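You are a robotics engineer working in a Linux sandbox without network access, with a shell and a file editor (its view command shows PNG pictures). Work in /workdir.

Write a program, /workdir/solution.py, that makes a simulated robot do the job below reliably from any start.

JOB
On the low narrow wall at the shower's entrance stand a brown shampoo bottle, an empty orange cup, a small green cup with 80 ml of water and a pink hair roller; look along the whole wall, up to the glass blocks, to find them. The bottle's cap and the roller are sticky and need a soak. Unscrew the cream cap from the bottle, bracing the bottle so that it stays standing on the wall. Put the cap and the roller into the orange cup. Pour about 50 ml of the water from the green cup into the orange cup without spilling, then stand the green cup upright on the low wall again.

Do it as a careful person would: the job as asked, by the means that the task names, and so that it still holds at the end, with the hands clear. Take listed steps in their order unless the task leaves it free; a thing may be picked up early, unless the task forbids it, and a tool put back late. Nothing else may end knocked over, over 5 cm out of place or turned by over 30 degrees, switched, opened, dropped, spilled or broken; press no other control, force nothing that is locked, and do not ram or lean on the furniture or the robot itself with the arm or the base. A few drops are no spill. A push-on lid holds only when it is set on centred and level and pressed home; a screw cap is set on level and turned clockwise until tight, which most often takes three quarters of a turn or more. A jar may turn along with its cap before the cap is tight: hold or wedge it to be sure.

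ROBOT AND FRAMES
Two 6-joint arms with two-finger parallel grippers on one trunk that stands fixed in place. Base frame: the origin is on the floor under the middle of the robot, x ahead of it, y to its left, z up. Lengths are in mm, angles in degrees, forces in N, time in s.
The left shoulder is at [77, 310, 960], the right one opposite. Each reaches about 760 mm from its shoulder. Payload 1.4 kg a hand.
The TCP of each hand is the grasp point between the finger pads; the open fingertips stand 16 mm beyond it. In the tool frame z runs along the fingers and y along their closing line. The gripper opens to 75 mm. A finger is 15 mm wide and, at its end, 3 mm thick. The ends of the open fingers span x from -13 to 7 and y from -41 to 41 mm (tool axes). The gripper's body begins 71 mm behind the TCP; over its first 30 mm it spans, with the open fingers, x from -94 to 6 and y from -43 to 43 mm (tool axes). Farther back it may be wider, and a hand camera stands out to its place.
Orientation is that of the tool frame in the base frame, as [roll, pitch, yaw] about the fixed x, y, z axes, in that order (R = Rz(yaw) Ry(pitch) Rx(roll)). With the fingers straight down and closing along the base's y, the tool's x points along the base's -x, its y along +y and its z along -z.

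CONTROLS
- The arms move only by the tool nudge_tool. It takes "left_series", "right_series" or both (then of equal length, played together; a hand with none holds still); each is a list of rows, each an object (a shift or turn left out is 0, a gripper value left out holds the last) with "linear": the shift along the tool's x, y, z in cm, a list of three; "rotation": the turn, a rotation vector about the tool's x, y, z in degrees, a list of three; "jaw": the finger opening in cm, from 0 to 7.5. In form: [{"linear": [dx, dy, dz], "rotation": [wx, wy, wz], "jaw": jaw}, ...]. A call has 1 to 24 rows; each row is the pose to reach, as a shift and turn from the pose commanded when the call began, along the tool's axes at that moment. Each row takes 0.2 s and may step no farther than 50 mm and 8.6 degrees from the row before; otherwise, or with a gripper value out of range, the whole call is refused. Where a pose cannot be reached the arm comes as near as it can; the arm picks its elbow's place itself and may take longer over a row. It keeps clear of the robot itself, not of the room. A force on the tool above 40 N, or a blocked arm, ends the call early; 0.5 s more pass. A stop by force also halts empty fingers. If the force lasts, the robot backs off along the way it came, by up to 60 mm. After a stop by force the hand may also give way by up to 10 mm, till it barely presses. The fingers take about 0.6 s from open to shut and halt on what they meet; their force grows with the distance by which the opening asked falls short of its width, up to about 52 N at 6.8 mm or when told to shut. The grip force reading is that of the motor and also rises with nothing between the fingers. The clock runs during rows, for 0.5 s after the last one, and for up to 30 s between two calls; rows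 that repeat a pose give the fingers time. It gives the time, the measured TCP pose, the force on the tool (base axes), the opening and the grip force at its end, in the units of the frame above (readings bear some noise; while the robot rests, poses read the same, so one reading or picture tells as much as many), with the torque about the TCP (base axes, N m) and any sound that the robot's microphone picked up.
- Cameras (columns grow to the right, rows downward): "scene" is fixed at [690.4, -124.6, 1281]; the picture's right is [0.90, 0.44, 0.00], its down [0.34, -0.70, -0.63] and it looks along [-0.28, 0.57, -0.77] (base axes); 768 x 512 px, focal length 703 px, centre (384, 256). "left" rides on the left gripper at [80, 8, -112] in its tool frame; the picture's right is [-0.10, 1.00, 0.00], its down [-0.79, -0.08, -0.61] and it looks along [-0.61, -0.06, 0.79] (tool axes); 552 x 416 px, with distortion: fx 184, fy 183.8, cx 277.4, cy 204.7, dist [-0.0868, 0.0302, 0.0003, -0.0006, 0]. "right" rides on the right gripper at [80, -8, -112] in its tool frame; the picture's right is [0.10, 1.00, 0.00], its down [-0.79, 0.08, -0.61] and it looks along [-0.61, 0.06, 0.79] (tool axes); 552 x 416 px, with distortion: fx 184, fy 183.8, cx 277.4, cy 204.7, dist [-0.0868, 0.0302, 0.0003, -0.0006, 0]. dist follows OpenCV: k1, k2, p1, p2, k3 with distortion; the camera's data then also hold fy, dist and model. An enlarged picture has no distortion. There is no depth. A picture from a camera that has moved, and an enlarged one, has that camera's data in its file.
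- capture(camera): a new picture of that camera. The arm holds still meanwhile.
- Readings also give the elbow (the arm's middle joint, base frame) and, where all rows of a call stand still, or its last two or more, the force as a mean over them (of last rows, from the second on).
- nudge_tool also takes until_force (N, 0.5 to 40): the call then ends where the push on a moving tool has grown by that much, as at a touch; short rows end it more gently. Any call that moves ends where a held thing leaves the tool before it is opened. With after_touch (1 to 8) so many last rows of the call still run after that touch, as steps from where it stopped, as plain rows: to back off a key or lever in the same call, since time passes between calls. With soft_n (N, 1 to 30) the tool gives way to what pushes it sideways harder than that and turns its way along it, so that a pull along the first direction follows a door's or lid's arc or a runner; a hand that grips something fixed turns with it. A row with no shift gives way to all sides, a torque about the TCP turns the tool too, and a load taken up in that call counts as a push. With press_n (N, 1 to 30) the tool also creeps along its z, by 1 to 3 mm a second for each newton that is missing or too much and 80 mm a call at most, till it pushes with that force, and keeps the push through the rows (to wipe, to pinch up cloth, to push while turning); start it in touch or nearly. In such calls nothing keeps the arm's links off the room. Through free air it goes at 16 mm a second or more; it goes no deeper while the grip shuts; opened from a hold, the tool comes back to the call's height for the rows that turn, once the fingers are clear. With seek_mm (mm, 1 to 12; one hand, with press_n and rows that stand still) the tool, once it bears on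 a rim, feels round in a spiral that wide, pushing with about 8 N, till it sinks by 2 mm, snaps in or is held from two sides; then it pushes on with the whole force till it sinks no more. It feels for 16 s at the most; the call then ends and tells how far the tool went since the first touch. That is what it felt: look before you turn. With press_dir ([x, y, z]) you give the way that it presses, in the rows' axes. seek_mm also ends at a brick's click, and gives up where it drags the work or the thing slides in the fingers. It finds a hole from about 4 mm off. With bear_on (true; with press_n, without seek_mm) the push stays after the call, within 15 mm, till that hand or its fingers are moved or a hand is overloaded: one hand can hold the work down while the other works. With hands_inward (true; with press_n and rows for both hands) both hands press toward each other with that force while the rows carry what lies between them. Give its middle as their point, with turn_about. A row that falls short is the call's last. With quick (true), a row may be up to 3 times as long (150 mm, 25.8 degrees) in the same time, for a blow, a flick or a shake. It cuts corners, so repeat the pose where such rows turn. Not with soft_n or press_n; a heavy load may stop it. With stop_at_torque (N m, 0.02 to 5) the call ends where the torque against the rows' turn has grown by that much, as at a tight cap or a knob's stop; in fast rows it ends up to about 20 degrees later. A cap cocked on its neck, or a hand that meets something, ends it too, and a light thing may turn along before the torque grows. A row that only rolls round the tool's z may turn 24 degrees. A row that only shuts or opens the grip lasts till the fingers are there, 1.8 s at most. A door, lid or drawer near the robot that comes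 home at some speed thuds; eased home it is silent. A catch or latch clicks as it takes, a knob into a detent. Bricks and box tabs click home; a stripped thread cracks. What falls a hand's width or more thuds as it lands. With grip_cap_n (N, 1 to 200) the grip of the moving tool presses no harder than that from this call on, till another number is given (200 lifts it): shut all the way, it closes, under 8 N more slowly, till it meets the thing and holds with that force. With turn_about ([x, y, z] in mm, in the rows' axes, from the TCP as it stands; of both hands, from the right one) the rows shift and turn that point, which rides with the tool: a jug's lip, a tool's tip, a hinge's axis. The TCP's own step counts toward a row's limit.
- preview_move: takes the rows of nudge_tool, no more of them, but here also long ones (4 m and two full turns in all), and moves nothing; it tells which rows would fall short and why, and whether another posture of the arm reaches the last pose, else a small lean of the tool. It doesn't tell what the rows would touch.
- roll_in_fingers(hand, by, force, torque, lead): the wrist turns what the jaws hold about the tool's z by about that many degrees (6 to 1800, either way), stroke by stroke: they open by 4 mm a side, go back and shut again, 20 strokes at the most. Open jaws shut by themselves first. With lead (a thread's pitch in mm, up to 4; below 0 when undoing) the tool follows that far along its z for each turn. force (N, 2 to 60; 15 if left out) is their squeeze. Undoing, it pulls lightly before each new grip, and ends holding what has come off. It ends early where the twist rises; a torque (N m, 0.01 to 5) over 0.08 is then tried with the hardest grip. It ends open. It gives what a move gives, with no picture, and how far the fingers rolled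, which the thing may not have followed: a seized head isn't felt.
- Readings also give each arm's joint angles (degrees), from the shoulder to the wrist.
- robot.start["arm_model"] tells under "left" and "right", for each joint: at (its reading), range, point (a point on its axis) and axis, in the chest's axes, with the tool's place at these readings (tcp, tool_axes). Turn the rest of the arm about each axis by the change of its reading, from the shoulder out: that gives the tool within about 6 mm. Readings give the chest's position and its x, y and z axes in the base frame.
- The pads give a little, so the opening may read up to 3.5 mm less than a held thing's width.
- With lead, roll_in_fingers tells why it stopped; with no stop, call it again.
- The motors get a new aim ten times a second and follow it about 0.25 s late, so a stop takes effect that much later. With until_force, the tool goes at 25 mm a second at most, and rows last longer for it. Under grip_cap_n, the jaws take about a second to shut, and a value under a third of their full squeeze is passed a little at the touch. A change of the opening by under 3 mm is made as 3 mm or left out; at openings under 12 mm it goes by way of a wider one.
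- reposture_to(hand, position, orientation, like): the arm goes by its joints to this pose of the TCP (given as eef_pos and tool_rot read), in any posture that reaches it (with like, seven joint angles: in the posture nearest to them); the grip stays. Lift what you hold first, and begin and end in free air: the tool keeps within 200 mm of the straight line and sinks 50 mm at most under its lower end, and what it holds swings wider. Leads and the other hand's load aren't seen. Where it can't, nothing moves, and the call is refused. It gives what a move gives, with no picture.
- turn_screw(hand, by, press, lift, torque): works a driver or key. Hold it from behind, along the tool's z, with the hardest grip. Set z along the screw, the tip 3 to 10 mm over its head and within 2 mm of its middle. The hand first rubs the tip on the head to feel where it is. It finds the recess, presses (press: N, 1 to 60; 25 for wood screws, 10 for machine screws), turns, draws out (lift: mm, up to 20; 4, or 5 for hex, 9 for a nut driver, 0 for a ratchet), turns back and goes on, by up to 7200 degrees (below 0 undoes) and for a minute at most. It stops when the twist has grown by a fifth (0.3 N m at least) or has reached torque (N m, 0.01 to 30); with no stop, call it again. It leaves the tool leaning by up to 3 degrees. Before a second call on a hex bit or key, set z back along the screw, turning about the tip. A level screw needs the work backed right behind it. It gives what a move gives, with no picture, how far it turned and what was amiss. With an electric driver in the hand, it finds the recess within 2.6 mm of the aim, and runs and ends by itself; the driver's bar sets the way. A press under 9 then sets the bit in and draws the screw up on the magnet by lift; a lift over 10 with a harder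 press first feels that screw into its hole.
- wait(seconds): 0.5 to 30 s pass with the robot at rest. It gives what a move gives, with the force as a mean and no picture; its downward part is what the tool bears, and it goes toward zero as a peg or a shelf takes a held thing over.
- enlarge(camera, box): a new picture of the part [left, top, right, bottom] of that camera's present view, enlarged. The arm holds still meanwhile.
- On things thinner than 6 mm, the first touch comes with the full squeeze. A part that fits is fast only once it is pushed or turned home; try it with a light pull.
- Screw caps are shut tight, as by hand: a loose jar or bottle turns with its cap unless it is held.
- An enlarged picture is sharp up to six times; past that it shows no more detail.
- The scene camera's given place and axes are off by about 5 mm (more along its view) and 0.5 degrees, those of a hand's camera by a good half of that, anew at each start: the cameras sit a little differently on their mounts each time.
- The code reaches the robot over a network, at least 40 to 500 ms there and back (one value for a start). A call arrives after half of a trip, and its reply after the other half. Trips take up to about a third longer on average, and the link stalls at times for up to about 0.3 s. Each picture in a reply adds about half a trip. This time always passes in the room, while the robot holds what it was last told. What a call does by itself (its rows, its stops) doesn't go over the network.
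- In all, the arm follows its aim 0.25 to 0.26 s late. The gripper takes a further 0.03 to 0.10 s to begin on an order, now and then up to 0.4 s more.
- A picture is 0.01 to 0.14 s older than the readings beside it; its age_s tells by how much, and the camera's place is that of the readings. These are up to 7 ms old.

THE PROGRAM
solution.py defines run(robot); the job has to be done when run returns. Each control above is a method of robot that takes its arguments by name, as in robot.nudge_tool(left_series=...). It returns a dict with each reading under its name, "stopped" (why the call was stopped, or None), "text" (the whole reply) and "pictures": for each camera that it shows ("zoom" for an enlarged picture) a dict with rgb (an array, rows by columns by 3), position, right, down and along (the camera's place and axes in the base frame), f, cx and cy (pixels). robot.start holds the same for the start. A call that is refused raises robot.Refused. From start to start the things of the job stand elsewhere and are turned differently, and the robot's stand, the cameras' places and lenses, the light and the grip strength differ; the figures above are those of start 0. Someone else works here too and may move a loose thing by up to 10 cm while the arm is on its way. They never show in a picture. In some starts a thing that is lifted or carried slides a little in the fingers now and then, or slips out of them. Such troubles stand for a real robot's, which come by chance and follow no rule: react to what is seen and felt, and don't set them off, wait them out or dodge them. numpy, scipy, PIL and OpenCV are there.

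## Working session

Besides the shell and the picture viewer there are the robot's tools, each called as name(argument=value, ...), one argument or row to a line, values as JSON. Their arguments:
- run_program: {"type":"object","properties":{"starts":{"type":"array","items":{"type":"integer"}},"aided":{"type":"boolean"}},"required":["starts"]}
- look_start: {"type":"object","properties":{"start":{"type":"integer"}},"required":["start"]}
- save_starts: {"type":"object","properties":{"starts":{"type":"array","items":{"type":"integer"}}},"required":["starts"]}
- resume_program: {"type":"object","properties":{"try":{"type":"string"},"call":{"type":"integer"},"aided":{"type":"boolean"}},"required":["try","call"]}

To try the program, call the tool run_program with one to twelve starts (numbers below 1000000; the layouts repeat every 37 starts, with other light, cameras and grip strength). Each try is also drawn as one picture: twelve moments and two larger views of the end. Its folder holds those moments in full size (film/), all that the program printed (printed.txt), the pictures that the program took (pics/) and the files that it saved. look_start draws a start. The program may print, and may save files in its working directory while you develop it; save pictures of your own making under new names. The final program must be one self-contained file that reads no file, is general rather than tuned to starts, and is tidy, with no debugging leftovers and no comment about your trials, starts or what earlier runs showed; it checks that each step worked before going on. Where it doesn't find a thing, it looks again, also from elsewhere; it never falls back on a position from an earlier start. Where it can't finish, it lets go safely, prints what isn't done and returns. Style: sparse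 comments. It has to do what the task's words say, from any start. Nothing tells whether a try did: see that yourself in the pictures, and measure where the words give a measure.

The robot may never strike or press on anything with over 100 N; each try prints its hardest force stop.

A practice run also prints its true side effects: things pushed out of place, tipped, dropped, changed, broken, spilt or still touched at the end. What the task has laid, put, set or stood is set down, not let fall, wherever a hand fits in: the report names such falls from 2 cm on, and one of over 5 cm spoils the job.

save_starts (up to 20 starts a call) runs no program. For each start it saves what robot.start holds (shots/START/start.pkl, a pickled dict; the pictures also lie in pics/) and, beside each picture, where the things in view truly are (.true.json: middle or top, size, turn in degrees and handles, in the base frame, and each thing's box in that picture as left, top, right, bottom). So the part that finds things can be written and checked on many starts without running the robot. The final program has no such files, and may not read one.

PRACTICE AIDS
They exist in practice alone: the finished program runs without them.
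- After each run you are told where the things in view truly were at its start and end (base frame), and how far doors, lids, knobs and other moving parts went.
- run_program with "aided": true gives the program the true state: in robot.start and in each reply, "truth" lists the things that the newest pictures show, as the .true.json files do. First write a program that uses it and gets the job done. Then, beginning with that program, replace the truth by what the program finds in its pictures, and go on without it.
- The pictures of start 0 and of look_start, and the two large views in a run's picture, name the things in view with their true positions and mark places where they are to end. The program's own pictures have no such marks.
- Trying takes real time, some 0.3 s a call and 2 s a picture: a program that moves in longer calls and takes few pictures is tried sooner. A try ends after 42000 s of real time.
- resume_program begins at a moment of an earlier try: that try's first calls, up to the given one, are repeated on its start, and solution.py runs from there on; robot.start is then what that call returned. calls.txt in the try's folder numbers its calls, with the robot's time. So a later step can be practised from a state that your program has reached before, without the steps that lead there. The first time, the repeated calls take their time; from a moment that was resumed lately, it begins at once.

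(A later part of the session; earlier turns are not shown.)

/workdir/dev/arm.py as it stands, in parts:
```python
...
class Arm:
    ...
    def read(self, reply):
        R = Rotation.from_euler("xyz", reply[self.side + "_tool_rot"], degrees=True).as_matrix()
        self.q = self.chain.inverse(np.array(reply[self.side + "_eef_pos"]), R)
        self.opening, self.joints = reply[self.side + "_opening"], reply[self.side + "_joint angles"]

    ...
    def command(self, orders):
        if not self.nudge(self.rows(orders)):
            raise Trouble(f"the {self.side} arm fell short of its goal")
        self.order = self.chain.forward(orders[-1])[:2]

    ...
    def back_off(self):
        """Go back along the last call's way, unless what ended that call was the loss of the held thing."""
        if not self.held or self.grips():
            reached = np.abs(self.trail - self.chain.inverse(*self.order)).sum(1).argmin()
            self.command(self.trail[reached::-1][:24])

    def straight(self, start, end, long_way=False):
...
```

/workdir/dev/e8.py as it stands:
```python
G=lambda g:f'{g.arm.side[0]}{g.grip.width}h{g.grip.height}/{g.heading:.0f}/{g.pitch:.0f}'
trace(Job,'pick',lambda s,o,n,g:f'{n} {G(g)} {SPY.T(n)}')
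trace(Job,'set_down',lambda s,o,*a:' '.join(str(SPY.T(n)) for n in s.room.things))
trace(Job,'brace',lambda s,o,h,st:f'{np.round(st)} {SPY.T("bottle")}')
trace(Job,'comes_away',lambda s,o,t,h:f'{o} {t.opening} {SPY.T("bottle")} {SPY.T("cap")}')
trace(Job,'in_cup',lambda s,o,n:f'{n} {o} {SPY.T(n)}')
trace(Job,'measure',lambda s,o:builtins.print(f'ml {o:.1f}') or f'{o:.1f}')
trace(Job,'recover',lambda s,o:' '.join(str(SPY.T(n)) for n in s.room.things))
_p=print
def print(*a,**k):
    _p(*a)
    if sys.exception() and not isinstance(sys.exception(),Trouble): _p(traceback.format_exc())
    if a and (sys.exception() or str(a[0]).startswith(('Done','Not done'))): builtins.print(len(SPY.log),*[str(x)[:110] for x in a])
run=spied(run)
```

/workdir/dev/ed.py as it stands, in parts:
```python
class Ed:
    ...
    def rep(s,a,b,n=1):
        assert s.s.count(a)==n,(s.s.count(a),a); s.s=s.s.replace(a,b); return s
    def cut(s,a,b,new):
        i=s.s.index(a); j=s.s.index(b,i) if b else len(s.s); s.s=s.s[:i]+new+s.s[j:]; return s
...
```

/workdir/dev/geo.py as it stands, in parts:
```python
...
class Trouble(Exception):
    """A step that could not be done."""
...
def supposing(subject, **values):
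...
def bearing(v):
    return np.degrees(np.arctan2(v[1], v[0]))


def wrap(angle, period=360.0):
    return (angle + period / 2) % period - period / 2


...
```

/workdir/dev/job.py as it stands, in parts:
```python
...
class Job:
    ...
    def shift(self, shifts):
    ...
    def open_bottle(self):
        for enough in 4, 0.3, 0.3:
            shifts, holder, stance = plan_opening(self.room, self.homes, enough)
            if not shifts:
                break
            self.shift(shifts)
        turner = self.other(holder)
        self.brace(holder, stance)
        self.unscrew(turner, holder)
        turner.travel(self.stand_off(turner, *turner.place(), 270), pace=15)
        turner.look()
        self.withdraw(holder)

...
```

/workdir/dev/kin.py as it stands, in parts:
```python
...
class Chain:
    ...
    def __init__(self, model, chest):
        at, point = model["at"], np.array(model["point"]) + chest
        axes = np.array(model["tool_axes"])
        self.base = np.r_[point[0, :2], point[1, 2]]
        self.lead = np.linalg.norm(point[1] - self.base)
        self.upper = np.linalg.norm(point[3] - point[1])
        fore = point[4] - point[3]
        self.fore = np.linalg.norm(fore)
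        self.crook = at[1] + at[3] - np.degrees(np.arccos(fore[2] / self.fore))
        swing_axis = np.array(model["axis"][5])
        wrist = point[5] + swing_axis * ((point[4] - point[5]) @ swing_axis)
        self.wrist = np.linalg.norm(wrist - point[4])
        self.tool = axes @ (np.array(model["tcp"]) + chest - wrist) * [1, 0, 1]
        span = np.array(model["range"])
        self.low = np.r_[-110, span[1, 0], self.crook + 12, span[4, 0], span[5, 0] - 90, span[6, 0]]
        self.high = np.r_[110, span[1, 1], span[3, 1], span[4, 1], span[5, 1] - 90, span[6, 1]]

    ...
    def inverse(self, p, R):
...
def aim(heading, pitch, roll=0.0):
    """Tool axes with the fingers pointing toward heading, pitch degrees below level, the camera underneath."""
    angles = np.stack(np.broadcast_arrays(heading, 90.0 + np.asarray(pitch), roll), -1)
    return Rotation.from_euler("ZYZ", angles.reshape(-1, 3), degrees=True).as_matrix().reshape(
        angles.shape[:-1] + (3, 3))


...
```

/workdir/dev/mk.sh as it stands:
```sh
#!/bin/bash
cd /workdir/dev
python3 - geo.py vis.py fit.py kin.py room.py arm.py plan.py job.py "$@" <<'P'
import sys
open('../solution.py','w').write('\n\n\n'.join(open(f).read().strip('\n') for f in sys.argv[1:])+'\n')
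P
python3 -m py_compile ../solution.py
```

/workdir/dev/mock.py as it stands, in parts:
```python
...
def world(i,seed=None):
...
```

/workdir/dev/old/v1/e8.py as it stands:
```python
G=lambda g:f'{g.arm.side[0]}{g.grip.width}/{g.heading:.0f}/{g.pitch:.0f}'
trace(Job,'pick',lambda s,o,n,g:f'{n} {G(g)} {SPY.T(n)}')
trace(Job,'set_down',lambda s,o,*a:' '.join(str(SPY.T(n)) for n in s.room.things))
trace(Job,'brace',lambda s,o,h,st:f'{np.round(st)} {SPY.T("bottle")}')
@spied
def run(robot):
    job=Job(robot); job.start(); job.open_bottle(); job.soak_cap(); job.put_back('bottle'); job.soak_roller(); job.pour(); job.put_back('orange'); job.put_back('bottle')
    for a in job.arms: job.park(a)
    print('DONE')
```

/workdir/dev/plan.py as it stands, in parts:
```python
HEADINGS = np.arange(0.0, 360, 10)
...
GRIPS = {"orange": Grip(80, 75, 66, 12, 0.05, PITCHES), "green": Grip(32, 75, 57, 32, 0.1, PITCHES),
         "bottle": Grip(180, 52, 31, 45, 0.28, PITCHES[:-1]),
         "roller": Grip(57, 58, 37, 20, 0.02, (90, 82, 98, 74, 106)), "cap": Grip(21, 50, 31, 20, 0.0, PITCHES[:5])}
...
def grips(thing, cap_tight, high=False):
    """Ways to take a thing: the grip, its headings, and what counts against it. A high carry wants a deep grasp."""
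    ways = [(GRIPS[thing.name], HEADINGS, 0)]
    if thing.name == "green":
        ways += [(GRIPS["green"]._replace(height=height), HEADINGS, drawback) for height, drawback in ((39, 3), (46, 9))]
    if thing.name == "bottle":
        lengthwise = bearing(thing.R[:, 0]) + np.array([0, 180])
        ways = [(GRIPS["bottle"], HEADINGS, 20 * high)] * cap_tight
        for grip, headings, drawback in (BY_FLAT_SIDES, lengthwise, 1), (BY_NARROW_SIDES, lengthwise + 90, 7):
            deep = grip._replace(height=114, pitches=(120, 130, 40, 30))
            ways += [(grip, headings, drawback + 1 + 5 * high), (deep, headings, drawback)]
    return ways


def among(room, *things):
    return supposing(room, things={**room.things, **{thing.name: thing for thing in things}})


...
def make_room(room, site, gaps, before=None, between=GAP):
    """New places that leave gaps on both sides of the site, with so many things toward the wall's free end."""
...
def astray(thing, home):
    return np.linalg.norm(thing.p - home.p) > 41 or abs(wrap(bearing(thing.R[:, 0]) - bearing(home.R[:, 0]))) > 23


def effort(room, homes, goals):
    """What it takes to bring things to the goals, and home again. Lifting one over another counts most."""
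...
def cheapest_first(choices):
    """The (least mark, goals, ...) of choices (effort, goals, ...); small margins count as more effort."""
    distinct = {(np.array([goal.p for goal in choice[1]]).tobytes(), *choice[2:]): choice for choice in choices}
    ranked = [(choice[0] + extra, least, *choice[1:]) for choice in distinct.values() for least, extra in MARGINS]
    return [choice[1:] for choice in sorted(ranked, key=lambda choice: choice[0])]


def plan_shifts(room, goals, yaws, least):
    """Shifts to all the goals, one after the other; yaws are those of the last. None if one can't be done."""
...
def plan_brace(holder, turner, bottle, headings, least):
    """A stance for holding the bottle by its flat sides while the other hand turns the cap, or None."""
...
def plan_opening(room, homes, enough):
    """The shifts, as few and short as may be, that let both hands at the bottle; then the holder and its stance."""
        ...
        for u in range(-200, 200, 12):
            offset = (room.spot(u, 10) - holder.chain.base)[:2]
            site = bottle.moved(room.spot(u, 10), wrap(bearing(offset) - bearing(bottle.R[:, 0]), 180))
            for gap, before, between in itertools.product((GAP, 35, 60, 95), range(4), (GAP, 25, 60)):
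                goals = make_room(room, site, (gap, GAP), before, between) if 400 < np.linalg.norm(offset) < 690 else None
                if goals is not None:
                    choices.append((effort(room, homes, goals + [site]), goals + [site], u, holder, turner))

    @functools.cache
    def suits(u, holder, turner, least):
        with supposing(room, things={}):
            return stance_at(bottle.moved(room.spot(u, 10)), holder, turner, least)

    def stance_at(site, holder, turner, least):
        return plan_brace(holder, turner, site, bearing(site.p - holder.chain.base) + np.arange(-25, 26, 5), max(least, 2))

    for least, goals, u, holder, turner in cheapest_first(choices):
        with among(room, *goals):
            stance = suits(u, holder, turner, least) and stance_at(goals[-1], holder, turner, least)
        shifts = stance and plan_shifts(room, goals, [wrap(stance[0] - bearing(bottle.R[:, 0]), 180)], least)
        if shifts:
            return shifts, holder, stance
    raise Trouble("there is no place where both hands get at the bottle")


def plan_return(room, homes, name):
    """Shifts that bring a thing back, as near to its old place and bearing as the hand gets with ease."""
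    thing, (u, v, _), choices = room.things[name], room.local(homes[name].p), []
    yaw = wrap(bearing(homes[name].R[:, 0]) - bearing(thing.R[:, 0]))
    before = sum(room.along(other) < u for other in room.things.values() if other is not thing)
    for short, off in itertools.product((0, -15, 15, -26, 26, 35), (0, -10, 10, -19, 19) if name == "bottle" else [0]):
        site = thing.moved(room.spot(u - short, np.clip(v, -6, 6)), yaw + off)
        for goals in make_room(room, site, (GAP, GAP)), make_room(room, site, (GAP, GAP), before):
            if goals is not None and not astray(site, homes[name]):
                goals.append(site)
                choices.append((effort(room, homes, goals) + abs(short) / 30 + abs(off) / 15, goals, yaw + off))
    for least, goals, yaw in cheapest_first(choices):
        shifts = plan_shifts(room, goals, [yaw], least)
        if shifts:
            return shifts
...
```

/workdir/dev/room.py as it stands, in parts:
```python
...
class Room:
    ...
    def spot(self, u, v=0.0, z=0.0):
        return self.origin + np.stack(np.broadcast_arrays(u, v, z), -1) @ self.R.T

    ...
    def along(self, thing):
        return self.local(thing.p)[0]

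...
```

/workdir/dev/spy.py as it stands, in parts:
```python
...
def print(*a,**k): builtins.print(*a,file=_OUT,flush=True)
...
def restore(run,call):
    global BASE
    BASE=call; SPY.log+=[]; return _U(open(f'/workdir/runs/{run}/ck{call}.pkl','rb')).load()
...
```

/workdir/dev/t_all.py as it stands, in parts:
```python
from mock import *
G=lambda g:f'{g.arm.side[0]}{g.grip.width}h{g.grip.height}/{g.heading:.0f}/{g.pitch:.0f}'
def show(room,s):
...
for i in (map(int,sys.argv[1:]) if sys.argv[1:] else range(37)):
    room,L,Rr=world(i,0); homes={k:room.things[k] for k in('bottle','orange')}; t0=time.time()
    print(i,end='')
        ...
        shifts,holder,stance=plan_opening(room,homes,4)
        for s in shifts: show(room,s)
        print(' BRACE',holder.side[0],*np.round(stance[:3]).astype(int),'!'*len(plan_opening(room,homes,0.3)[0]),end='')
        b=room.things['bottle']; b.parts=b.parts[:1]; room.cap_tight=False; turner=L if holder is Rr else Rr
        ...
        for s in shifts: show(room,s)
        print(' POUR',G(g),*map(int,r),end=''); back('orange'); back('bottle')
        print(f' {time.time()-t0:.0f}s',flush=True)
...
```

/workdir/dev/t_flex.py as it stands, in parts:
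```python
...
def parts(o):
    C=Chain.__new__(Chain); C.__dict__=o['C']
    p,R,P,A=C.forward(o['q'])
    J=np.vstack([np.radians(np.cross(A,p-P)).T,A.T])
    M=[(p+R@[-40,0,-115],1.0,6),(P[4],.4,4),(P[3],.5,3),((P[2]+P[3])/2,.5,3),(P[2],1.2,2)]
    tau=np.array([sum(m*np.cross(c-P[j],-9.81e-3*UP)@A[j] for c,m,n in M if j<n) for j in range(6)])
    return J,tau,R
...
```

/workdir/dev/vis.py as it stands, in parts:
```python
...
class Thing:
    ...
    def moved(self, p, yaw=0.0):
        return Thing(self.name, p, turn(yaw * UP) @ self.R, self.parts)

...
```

View /workdir/runs/055_start108/film.png

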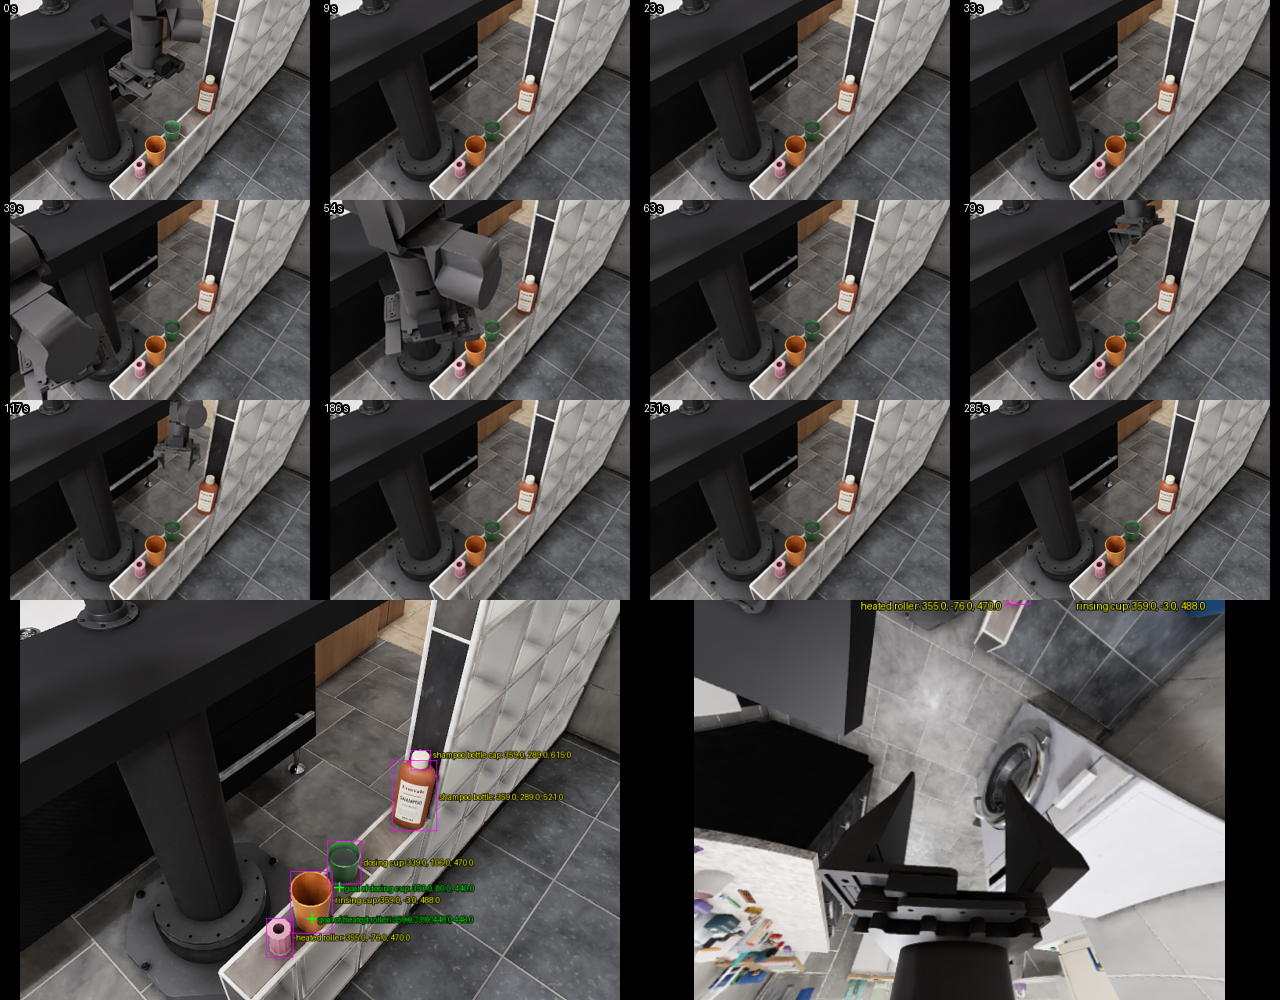

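```bash
cd /workdir/dev; cat > /tmp/e.py <<'P'
from ed import Ed
with Ed('kin.py') as e:
    e.rep('self.crook + 12','self.crook + 21')
with Ed('arm.py') as e:
    e.rep('''            reached = np.abs(self.trail - self.chain.inverse(*self.order)).sum(1).argmin()
            self.command(self.trail[reached::-1][:24])
''','''            order = self.chain.inverse(*self.order)
            back = self.trail[np.abs(self.trail - order).sum(1).argmin()::-1][:20]
            with contextlib.suppress(Trouble):
                self.command(np.vstack([np.linspace(order, back[0], 5)[1:-1], back]))
''')
with Ed('plan.py') as e:
    e.rep('''        if shifts:
            return shifts, holder, stance
    raise Trouble("there is no place where both hands get at the bottle")
''','''        if shifts:
            return shifts, holder, stance
    return plan_retreat(room, homes), None, None


def plan_retreat(room, homes):
    """Shifts that draw the bottle toward the wall's middle, from where it may be taken with another grasp."""
    bottle, choices = room.things["bottle"], []
    for way in 40, 70, 100:
        site = bottle.moved(room.spot(room.along(bottle) - way * np.sign(room.along(bottle))))
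        goals = make_room(room, site, (35, 35))
        if goals is not None:
            choices.append((effort(room, homes, goals + [site]) + abs(way - 70) / 40, goals + [site]))
    for least, goals in cheapest_first(choices):
        shifts = plan_shifts(room, goals, (0, -20, 20), least)
        if shifts:
            return shifts
    raise Trouble("there is no place where both hands get at the bottle")
''')
with Ed('job.py') as e:
    e.rep('''        for enough in 4, 0.3, 0.3:
            shifts, holder, stance = plan_opening(self.room, self.homes, enough)
            if not shifts:
                break
            self.shift(shifts)
''','''        for enough in 4, 0.3, 0.3, 0.3:
            shifts, holder, stance = plan_opening(self.room, self.homes, enough)
            if not shifts:
                break
            self.shift(shifts)
        else:
            raise Trouble("the bottle does not come to stand where both hands get at it")
''')
s=open('t_all.py').read()
s=s.replace('''        for s in shifts: show(room,s)
        print(' BRACE\'''','''        for s in shifts: show(room,s)
        if holder is None:
            print(' RETREAT',end=''); shifts,holder,stance=plan_opening(room,homes,0.3)
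            for s in shifts: show(room,s)
        print(' BRACE\'''')
s=s.replace("print(' POUR',G(g),*map(int,r),end=''); back('orange'); back('bottle')","print(' POUR',G(g),*map(int,r),end=''); back('orange'); back('bottle'); print(' ASTRAY'*any(astray(room.things[k],homes[k]) for k in homes),end='')")
s=s.replace("world(i,0)","world(i,int(os.environ.get('SEED',0))); room.roller_top=np.r_[10*aim(i*77.0,0)[:2,2],0]").replace("from mock import *","from mock import *\nimport os")
open('t_all.py','w').write(s)
P
PYTHONPATH=. python3 /tmp/e.py; ./mk.sh spy.py e8.py
cat > t_108.py <<'P'
exec(open('t_ck.py').read())
job=restore('055_start108',37); room=job.room; homes=job.homes; room.roller_top=np.zeros(3)
for a in job.arms: a.chain.low[2]=a.chain.crook+21
def show(room,s):
    t=room.things[s.goal.name]
    print(f' {t.name[0]}{room.along(t):.0f}>{room.along(s.goal):.0f} y{s.yaw:.0f} {G(s.grasp)}'+(f' LIFT' if s.lift>6 else '')+f' m{s.mark:.0f}',flush=True)
    room.things[t.name]=t.moved(s.goal.p,s.yaw)
for en in 4,.3,.3:
    t0=time.time(); shifts,h,st=plan_opening(room,homes,en); print(time.time()-t0,h and h.side,st)
    for s in shifts: show(room,s)
b=room.things['bottle']; b.parts=b.parts[:1]; room.cap_tight=False
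t0=time.time()
for s in plan_return(room,homes,'bottle'): show(room,s)
print(time.time()-t0, astray(room.things['bottle'],homes['bottle']))
P
OMP_NUM_THREADS=1 python3 t_108.py
```

```text
570.7513918876648 None None
 b210>140 y0 l31h180/270/130 m16
Still running in the background as job /tmp/bash_jobs.1000/54c5e28cefbc (pid 3862).
```

```bash
sleep 100; cat /tmp/bash_jobs.1000/54c5e28cefbc/stdout; top -bn1 | head -12
```

```text
570.7513918876648 None None
 b210>140 y0 l31h180/270/130 m16
31.49578070640564 right (np.float64(73.22859280310303), np.float64(20.0), np.float64(80.0), np.float64(20.0))
 g26>-9 y40 l57h32/20/90 m14
 b140>64 y54 l31h180/320/90 m18
0.638312816619873 right (np.float64(73.22859280310303), np.float64(20.0), np.float64(80.0), np.float64(20.0))
 b64>175 y-44 l68h136/343/110 m-3
3.464423418045044 False
top - 14:49:01 up  7:30,  0 users,  load average: 0.35, 0.75, 0.51
Tasks: 79 total, 1 running, 77 sleep, 0 d-sleep, 0 stopped, 1 zombie
%Cpu(s):  2.4 us,  2.4 sy,  0.0 ni, 92.7 id,  0.0 wa,  0.0 hi,  0.0 si,  2.4 st 
MiB Mem :   3984.7 total,   3526.3 free,    332.7 used,    359.5 buff/cache     
MiB Swap:      0.0 total,      0.0 free,      0.0 used.   3652.0 avail Mem 

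  PID USER      PR  NI    VIRT    RES    SHR S  %CPU  %MEM     TIME+ COMMAND
 1615 root      20   0   20976  14364   5556 S   4.9   0.4  10:28.10 python3.13
    1 root      10 -10   65472  13024   9988 S   0.0   0.3   1:36.05 process_a+
    2 root      20   0       0      0      0 S   0.0   0.0   0:00.00 kthreadd
    3 root      20   0       0      0      0 S   0.0   0.0   0:00.00 pool_work+
    4 root       0 -20       0      0      0 I   0.0   0.0   0:00.00 kworker/R+
```

```bash
cd /workdir/dev; cat > /tmp/e.py <<'P'
from ed import Ed
with Ed('plan.py') as e:
    e.cut('''    @functools.cache
    def suits(''','''    return plan_retreat(room, homes), None, None''','''    def plan(goals, holder, turner, least):
        headings = bearing(goals[-1].p - holder.chain.base) + np.arange(-25, 26, 5)
        with among(room, *goals):
            stance = plan_brace(holder, turner, goals[-1], headings, max(least, 2))
        shifts = stance and plan_shifts(room, goals, [wrap(stance[0] - bearing(bottle.R[:, 0]), 180)], least)
        return shifts and (shifts, holder, stance)

    @functools.cache
    def suits(u, *terms):
        with supposing(room, things={"bottle": bottle}):
            return plan([bottle.moved(room.spot(u, 10))], *terms)

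    for least, goals, u, holder, turner in cheapest_first(choices):
        found = suits(u, holder, turner, least) and plan(goals, holder, turner, least)
        if found:
            return found
''')
P
cat ed.py; PYTHONPATH=. python3 /tmp/e.py; sed -n '/^def plan_opening/,/^def plan_return/p' plan.py
```

```text
class Ed:
    def __init__(s,f): s.f=f; s.s=open(f).read()
    def rep(s,a,b,n=1):
        assert s.s.count(a)==n,(s.s.count(a),a); s.s=s.s.replace(a,b); return s
    def cut(s,a,b,new):
        i=s.s.index(a); j=s.s.index(b,i) if b else len(s.s); s.s=s.s[:i]+new+s.s[j:]; return s
    def __enter__(s): return s
    def __exit__(s,t,*a):
        if t is None: open(s.f,'w').write(s.s)
def plan_opening(room, homes, enough):
    """The shifts, as few and short as may be, that let both hands at the bottle; then the holder and its stance."""
    bottle, choices = room.things["bottle"], []
    for holder, turner in room.arms, room.arms[::-1]:
        heading = bearing(bottle.p - holder.chain.base)
        heading += wrap(bearing(bottle.R[:, 0]) - heading, 180)
        for offsets in [0], [-3, 3], [-6, 6]:
            stance = plan_brace(holder, turner, bottle, heading + np.array(offsets), enough)
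            if stance:
                return [], holder, stance
        for u in range(-200, 200, 12):
            offset = (room.spot(u, 10) - holder.chain.base)[:2]
            site = bottle.moved(room.spot(u, 10), wrap(bearing(offset) - bearing(bottle.R[:, 0]), 180))
            for gap, before, between in itertools.product((GAP, 35, 60, 95), range(4), (GAP, 25, 60)):
                goals = make_room(room, site, (gap, GAP), before, between) if 400 < np.linalg.norm(offset) < 690 else None
                if goals is not None:
                    choices.append((effort(room, homes, goals + [site]), goals + [site], u, holder, turner))

    def plan(goals, holder, turner, least):
        headings = bearing(goals[-1].p - holder.chain.base) + np.arange(-25, 26, 5)
        with among(room, *goals):
            stance = plan_brace(holder, turner, goals[-1], headings, max(least, 2))
        shifts = stance and plan_shifts(room, goals, [wrap(stance[0] - bearing(bottle.R[:, 0]), 180)], least)
        return shifts and (shifts, holder, stance)

    @functools.cache
    def suits(u, *terms):
        with supposing(room, things={"bottle": bottle}):
            return plan([bottle.moved(room.spot(u, 10))], *terms)

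    for least, goals, u, holder, turner in cheapest_first(choices):
        found = suits(u, holder, turner, least) and plan(goals, holder, turner, least)
        if found:
            return found
    return plan_retreat(room, homes), None, None


def plan_retreat(room, homes):
    """Shifts that draw the bottle toward the wall's middle, from where it may be taken with another grasp."""
    bottle, choices = room.things["bottle"], []
    for way in 40, 70, 100:
        site = bottle.moved(room.spot(room.along(bottle) - way * np.sign(room.along(bottle))))
        goals = make_room(room, site, (35, 35))
        if goals is not None:
            choices.append((effort(room, homes, goals + [site]) + abs(way - 70) / 40, goals + [site]))
    for least, goals in cheapest_first(choices):
        shifts = plan_shifts(room, goals, (0, -20, 20), least)
        if shifts:
            return shifts
    raise Trouble("there is no place where both hands get at the bottle")


def plan_return(room, homes, name):
```

```bash
cd /workdir/dev; ./mk.sh spy.py e8.py; export OMP_NUM_THREADS=1 OPENBLAS_NUM_THREADS=1; (timeout 570 python3 t_all.py $(seq 0 2 36) > /tmp/a0.txt 2>&1 &) ; timeout 570 python3 t_all.py $(seq 1 2 35) > /tmp/a1.txt 2>&1; sleep 5; sort -n /tmp/a0.txt /tmp/a1.txt
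```

```text
0 g-15>25 l57h39/0/70 m15; o-127>-50 l66h80/80/90 m17; b210>-128 l31h180/40/40 LIFT m-13; BRACE r 80 15 122  b-128>175 l68h136/-10/50 LIFT m-1; ROL l37h57/0/74 o-50>-89 l66h80/80/90 m17; POUR l57h32/310/30 300 0 26s
1 b86>64 l31h180/10/90 m20; BRACE r 68 25 130  ROL l37h57/230/74 o-104>-125 l66h80/330/90 m17; POUR l57h32/340/100 40 180 20s
2 o-83>-119 l66h80/300/90 m17; g28>-45 l57h39/60/90 m17; b195>28 l31h180/300/130 m16; BRACE r 68 25 130  b28>195 l41h132/248/130 m10; ROL l37h57/250/74 POUR l57h32/50/110 50 180 15s
3 g11>-57 l57h39/40/90 m17; b191>16 l31h180/270/130 m18; BRACE r 68 22 126  b16>176 l41h132/68/50 m10; ROL l37h57/240/74 POUR l57h32/30/90 30 180 16s
4 r-136>-160 r37h57/310/90 m20; o-40>-96 l66h80/310/90 m17; g46>-21 l57h32/320/100 m6; b121>52 l31h180/290/90 m18; BRACE r 70 20 120  b52>121 l41h132/70/90 m16; ROL l37h57/260/74 POUR l57h32/70/90 30 180 g-21>34 l57h32/50/90 m7; o-96>-40 l66h80/310/90 m17; 61s
5 o-30>-83 l66h80/340/90 m17; g85>-9 l57h39/340/90 m15; b176>64 l31h180/250/120 m18; BRACE r 70 20 120  b64>176 l41h132/-110/120 m16; ROL l37h57/0/74 POUR l57h32/250/50 250 0 g-9>44 l57h39/60/90 m16; o-83>-30 l66h80/310/90 m17; 36s
6 r-161>-184 l37h57/40/90 m20; o-11>-120 l66h80/310/90 m17; g76>-45 l57h32/330/100 m12; b171>28 l31h180/320/110 m18; BRACE r 71 20 120  b28>171 l41h132/-109/120 m15; ROL l37h57/260/74 POUR l57h32/250/50 250 0 g-45>63 l57h39/60/100 m14; o-120>-11 l66h80/310/90 m17; 35s
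7 o-13>-84 l66h80/320/90 m17; g71>-9 l57h39/340/90 m15; b161>64 l31h180/320/100 m18; BRACE r 70 22 126  b64>161 l41h132/70/60 m7; ROL l37h57/0/74 POUR l57h32/250/50 250 0 g-9>62 l57h39/60/90 m15; o-84>-13 l66h80/300/90 m17; 38s
8 r-118>-184 l37h57/220/90 m20; o-23>-120 l66h80/310/90 m17; g65>-45 l57h32/330/100 m11; b157>28 l31h180/320/90 m18; BRACE r 71 22 126  b28>157 l41h132/251/90 m16; ROL l37h57/260/74 POUR l57h32/250/50 250 0 g-45>51 l57h39/60/90 m15; o-120>-23 l66h80/300/90 m17; 26s
9 r-126>-183 l37h57/230/90 m20; o-34>-119 l66h80/310/90 m17; g52>-45 l57h39/80/90 m16; b207>28 l31h180/270/130 m18; BRACE r 71 20 120  b28>207 l41h132/-109/130 m8; ROL l37h57/260/74 POUR l57h32/250/50 250 0 g-45>41 l57h39/60/90 m17; o-119>-34 l66h80/310/90 m17; 25s
10 o-61>-97 l66h80/320/90 m17; g56>-9 l57h39/330/90 m15; b162>64 l31h180/260/110 m19; BRACE r 73 22 126  b64>162 l41h132/253/110 m17; ROL l37h57/0/74 POUR l57h32/30/100 30 180 15s
11 r-132>-176 l37h57/20/90 m20; o-29>-98 l66h80/330/90 m17; g58>-9 l57h39/10/90 m16; b195>64 l31h180/280/130 m17; BRACE r 73 22 126  b64>195 l41h132/253/130 m14; ROL l37h57/240/74 POUR l57h32/30/100 30 180 g-9>46 l57h39/40/100 m16; o-98>-29 l66h80/300/90 m17; 25s
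12 r-125>-147 l37h57/250/90 m20; o-47>-83 l66h80/310/90 m17; g78>-9 l57h32/330/90 m12; b154>64 l31h180/320/90 m18; BRACE r 73 22 126  b64>154 l68h136/343/110 m6; ROL l37h57/260/74 POUR l57h32/50/110 50 180 17s
13 o-127>-134 l66h80/330/90 m17; g12>-45 l57h39/330/90 m15; b109>28 l31h180/260/90 m20; BRACE r 76 28 134  b28>109 l41h132/-104/90 m18; ROL l37h57/230/74 POUR l57h32/30/110 30 180 38s
14 g-34>17 l57h39/80/90 m17; b168>-56 l41h132/-87/120 LIFT m11; BRACE r 74 20 120  b-56>168 l41h132/-106/120 LIFT m11; ROL l37h57/250/74 POUR l57h32/30/90 30 180 43s
15 r-148>-159 l37h57/220/90 m20; o-52>-96 l66h80/310/90 m17; g40>-21 l57h32/330/100 m5; b121>52 l31h180/290/90 m19; BRACE r 72 22 126  b52>121 l41h132/252/90 m17; ROL l37h57/260/74 POUR l57h32/90/90 30 180 g-21>22 l57h32/50/90 m5; o-96>-52 l66h80/300/90 m17; 35s
16 r-146>-205 r37h57/280/98 m20; b188>-152 r41h114/78/40 LIFT m5; BRACE l -89 15 110  b-152>188 r41h114/91/40 LIFT m5; ROL r37h57/50/74 POUR r57h32/80/50 80 0 70s
17 o-61>-50 l66h80/280/90 m17; b177>-128 l41h114/33/40 LIFT m15; BRACE r 65 15 122  b-128>177 l41h114/65/40 LIFT m15; ROL l37h57/0/74 POUR l57h39/310/30 300 0 14s
18 b158>112 r31h180/40/60 m17; BRACE l -16 15 95  b112>158 r41h114/344/40 m15; ROL r37h57/40/82 POUR r57h32/320/90 320 180 15s
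19 o-88>-97 l66h80/20/90 m17; g41>-9 l57h39/10/90 m16; b166>64 l31h180/320/100 m18; BRACE r 73 22 126  b64>166 l68h114/-17/120 m6; ROL l37h57/0/74 POUR l57h32/30/100 30 180 17s
20 g95>50 r57h32/280/90 m9; b205>124 r41h114/53/40 m15; BRACE r 10 20 80  b124>205 r41h114/10/30 m12; ROL r37h57/80/74 POUR r57h32/350/90 330 180 22s
21 r-118>-148 r37h57/310/90 m20; o-46>-84 l66h80/310/90 m17; g50>-9 l57h39/340/90 m15; b152>64 l31h180/320/90 m19; BRACE r 70 20 120  b64>152 l41h132/-110/110 m16; ROL l37h57/260/74 POUR l57h32/50/100 40 180 24s
22 r-180>-184 l37h57/220/90 m20; o-54>-120 l66h80/310/90 m17; g86>-45 l57h39/340/110 m13; b180>28 l31h180/260/120 m18; BRACE r 71 25 130  b28>180 l41h132/-109/130 m11; ROL l37h57/260/74 POUR l57h32/250/50 250 0 g-45>20 l57h39/60/90 m17; o-120>-54 l66h80/310/90 m17; 27s
23 g-29>-57 l57h32/10/110 m9; b76>16 l31h180/40/90 m19; BRACE r 66 22 126  b16>76 l41h132/66/90 m17; ROL l37h57/220/74 POUR l57h32/40/100 40 180 25s
24 r-118>-160 l37h57/260/90 m20; o-49>-96 l66h80/310/90 m17; g71>-21 l57h39/340/90 m15; b185>52 l31h180/280/120 m18; BRACE r 72 22 126  b52>185 l41h132/252/120 m14; ROL l37h57/260/74 POUR l57h32/50/110 50 180 g-21>25 l57h39/70/90 m17; o-96>-49 l66h80/310/90 m17; 20s
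25 o-91>-119 l66h80/290/90 m17; g23>-45 l57h39/20/90 m16; b165>28 l31h180/310/110 m18; BRACE r 68 25 130  b28>165 l41h132/68/60 m16; ROL l37h57/230/74 POUR l57h32/50/110 50 180 14s
26 BRACE r 21 20 80  ROL r37h57/20/74 o-30>-43 r66h80/330/90 m17; POUR r57h32/300/100 310 180 10s
27 o-79>-83 l66h80/30/90 m17; g15>-9 l57h32/30/90 m6; b131>64 l31h180/330/90 m18; BRACE r 63 25 130  b64>131 l41h132/243/90 m16; ROL l37h57/0/74 POUR l57h32/80/90 40 180 19s
28 b146>88 l31h180/310/90 m20; BRACE r 84 20 120  b88>146 l41h114/-96/120 m17; ROL l37h57/250/74 POUR l57h32/30/90 30 180 10s
29 b126>88 l31h180/300/90 m20; BRACE r 69 20 110  b88>126 l41h132/-111/100 m17; ROL r37h57/90/74 POUR r57h32/60/70 310 0 19s
30 o-91>-120 l66h80/300/90 m17; g51>-45 l57h39/340/90 m15; b152>28 l31h180/340/90 m19; BRACE r 73 25 130  b28>152 l68h114/343/120 m7; ROL l37h57/230/74 POUR l57h32/50/110 50 180 14s
31 o-38>-83 l66h80/350/90 m17; g66>-9 l57h39/340/90 m15; b176>64 l31h180/260/120 m18; BRACE r 73 22 126  b64>176 l41h132/253/120 m16; ROL l37h57/0/74 POUR l57h32/50/110 50 180 g-9>37 l57h39/60/90 m16; o-83>-38 l66h80/310/90 m17; 18s
33 o4>-25 r66h80/320/90 m17; g115>50 l57h32/350/40 m-0; b210>124 r41h114/46/30 m11; BRACE r 11 15 95  b124>195 r41h114/11/40 m16; ROL r37h57/40/74 POUR r57h39/50/70 120 0 28s
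35 o-45>-72 l66h80/310/90 m17; g80>51 l57h39/0/90 m17; b189>124 l31h180/260/120 m12; BRACE r 76 15 122  b124>189 l68h114/-14/120 m5; ROL l37h57/270/74 POUR l57h32/30/90 30 180 25s
```

```bash
cd /workdir/dev; export OMP_NUM_THREADS=1 OPENBLAS_NUM_THREADS=1; (timeout 400 python3 t_all.py 32 34 36 > /tmp/a0.txt 2>&1 &) ; sed 's/^def show/_g=grips\ngrips=lambda t,c,high=False:_g(t,c and not high,high)\ndef show/' t_all.py > t_all2.py; timeout 400 python3 t_all2.py 0; sleep 20; cat /tmp/a0.txt; ./mk.sh; awk 'length>120{print FILENAME":"FNR": "length}' geo.py vis.py fit.py kin.py room.py arm.py plan.py job.py; python3 -m pyflakes ../solution.py 2>&1 | head; python3 - <<'P'
import re,ast,collections
s=open('/workdir/solution.py').read(); c=collections.Counter(re.findall(r'\w+',s))
for n in ast.walk(ast.parse(s)):
    if isinstance(n,(ast.FunctionDef,ast.ClassDef)) and c[n.name]<2: print('unused',n.name)
    if isinstance(n,ast.Name) and isinstance(n.ctx,ast.Store) and c[n.id]<2: print('unused',n.id)
    if isinstance(n,ast.Attribute) and isinstance(n.ctx,ast.Store) and c[n.attr]<2: print('unused',n.attr)
P
```

```text
0 g-15>25 l57h39/0/70 m15; o-127>-50 l66h80/80/90 m17; b210>-128 l31h180/40/40 LIFT m-13; BRACE r 80 15 122  b-128>175 l68h136/-10/50 LIFT m-1; ROL l37h57/0/74 o-50>-89 l66h80/80/90 m17; POUR l57h32/310/30 300 0 41s
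32 o-109>-122 l66h80/330/90 m17; g-21>-33 l57h39/40/100 m16; b116>40 l31h180/0/90 m18; BRACE r 72 22 126  b40>116 l41h132/72/90 m16; ROL l37h57/240/74 POUR l57h32/30/100 30 180 42s
34 b209>112 l31h180/240/130 m4; BRACE r 75 15 122  b112>194 l68h114/345/120 m-0; ROL l37h57/250/74 POUR l57h32/20/50 40 0 28s
36 r-108>-160 l37h57/250/90 m20; o-38>-96 l66h80/310/90 m17; g98>-21 l57h32/330/90 m13; b181>52 l31h180/270/120 m18; BRACE r 74 25 130  b52>181 l68h114/-16/120 m7; ROL l37h57/260/74 POUR l57h32/50/100 50 180 g-21>37 l57h39/90/90 m17; o-96>-38 l66h80/40/90 m17; 24s
kin.py:18: 122
kin.py:26: 125
arm.py:93: 121
arm.py:257: 122
arm.py:266: 124
arm.py:394: 124
arm.py:399: 121
plan.py:33: 121
plan.py:89: 121
plan.py:94: 122
plan.py:108: 127
plan.py:115: 123
plan.py:226: 122
plan.py:375: 121
job.py:336: 122
job.py:490: 124
python3.13: No module named pyflakes
```

```bash
cd /workdir/dev; export OMP_NUM_THREADS=1 OPENBLAS_NUM_THREADS=1; rm t_all2.py; cat > /tmp/e.py <<'P'
from ed import Ed
with Ed('plan.py') as e:
    e.rep('ways = [(GRIPS["bottle"], HEADINGS, 20 * high)] * cap_tight','ways = [(GRIPS["bottle"], HEADINGS, 0)] * (cap_tight and not high)')
P
PYTHONPATH=. python3 /tmp/e.py; (SEED=1 timeout 560 python3 t_all.py 0 34 > /tmp/a2.txt 2>&1 &) ; timeout 560 python3 t_all.py 0 14 17; sleep 10; cat /tmp/a2.txt; for f in kin.py:18 kin.py:26 arm.py:93 arm.py:257 arm.py:266 arm.py:394 arm.py:399 plan.py:33 plan.py:89 plan.py:94 plan.py:108 plan.py:115 plan.py:226 plan.py:375 job.py:336 job.py:490; do sed -n "${f#*:}p" ${f%:*}; done
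```

```text
0 g-15>-6 l57h39/0/70 m16; r-197>-223 l37h57/240/90 m20; o-127>-159 l66h80/0/90 m17; b210>-80 l68h136/46/30 LIFT m-17; BRACE r 60 25 130  b-80>184 l68h136/-30/40 LIFT m-3; ROL l37h57/240/74 POUR l57h32/290/40 290 0 276s
14 g-34>17 l57h39/80/90 m17; b168>-56 l41h132/-87/120 LIFT m11; BRACE r 74 20 120  b-56>168 l41h132/-106/120 LIFT m11; ROL l37h57/250/74 POUR l57h32/30/90 30 180 39s
17 o-61>-50 l66h80/280/90 m17; b177>-128 l41h114/33/40 LIFT m15; BRACE r 65 15 122  b-128>177 l41h114/65/40 LIFT m15; ROL l37h57/0/74 POUR l57h39/310/30 300 0 12s
0 g-15>-6 l57h39/0/70 m16; r-197>-223 l37h57/240/90 m20; o-127>-159 l66h80/0/90 m17; b210>-80 l68h136/46/40 LIFT m-14; BRACE r 65 25 130  b-80>195 l68h136/-25/40 LIFT m-2; ROL l37h57/240/74 POUR l57h32/290/40 290 0 259s
34 b209>124 l31h180/250/130 m8; BRACE r 76 15 122  b124>194 l68h114/346/120 m-0; ROL l37h57/250/74 POUR l57h32/20/60 40 0 10s
    return [("dark", np.array([(x, side * (opening / 2 + y), z) for z, far, *ys in pair for x in (6.5, far) for y in ys]))
    for solid in hand_solids(opening) + [grid((68, 100), (-19, 19), (-134, -101)), grid((-15, 70), (-12, 12), (-124, -114))]:
        return np.column_stack([difference(pose_of(self.flaws + step), pose) * 100 for step in np.eye(len(FLAWS)) / 100])
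                                              orientation=Rotation.from_matrix(R).as_euler("xyz", degrees=True).tolist()))
        return [{"linear": shift.tolist(), "rotation": vector.tolist()} for shift, vector in zip((p - p0) @ R0 / 10, turns)]
                (np.r_[p[:2], max(start[0][2], end[0][2]) + rise] + inward * self.room.R[:, 1], R) for p, R in (start, end)]
                yield np.vstack([self.straight(a, b, long_way and i == len(legs) // 2) for i, (a, b) in enumerate(legs)])
        ways += [(GRIPS["green"]._replace(height=height), HEADINGS, drawback) for height, drawback in ((39, 3), (46, 9))]
    return start[0] + t[:, None] * shift, Rotation.from_rotvec(turned[:, None] * UP, degrees=True).as_matrix() @ start[1]
    return [other for other in room.things.values() if other.name != thing.name and ends[0] < room.along(other) < ends[1]]
                              goal, yaw, lift, None) for mark, heading, pitch in zip(marks, headings, pitches) if mark > least]
            path = arm.solve(np.vstack([p, p[0] - drops, p[-1] - drops]), np.vstack([R, R[[0, -1]].repeat(len(drops), 0)]))
                goals = make_room(room, site, (gap, GAP), before, between) if 400 < np.linalg.norm(offset) < 690 else None
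                choices.append((mark + min(marks[k], 12) - drawback, Grasp(arm, grip, heading, pitch), HEADINGS[k], way))
            shifts, grasp = plan_access(self.room, self.homes, name, functools.partial(plan_drop, self.room, name, floor))
             "put the roller into the orange cup": job.soak_roller, "pour the water and stand the green cup down": job.pour}
```

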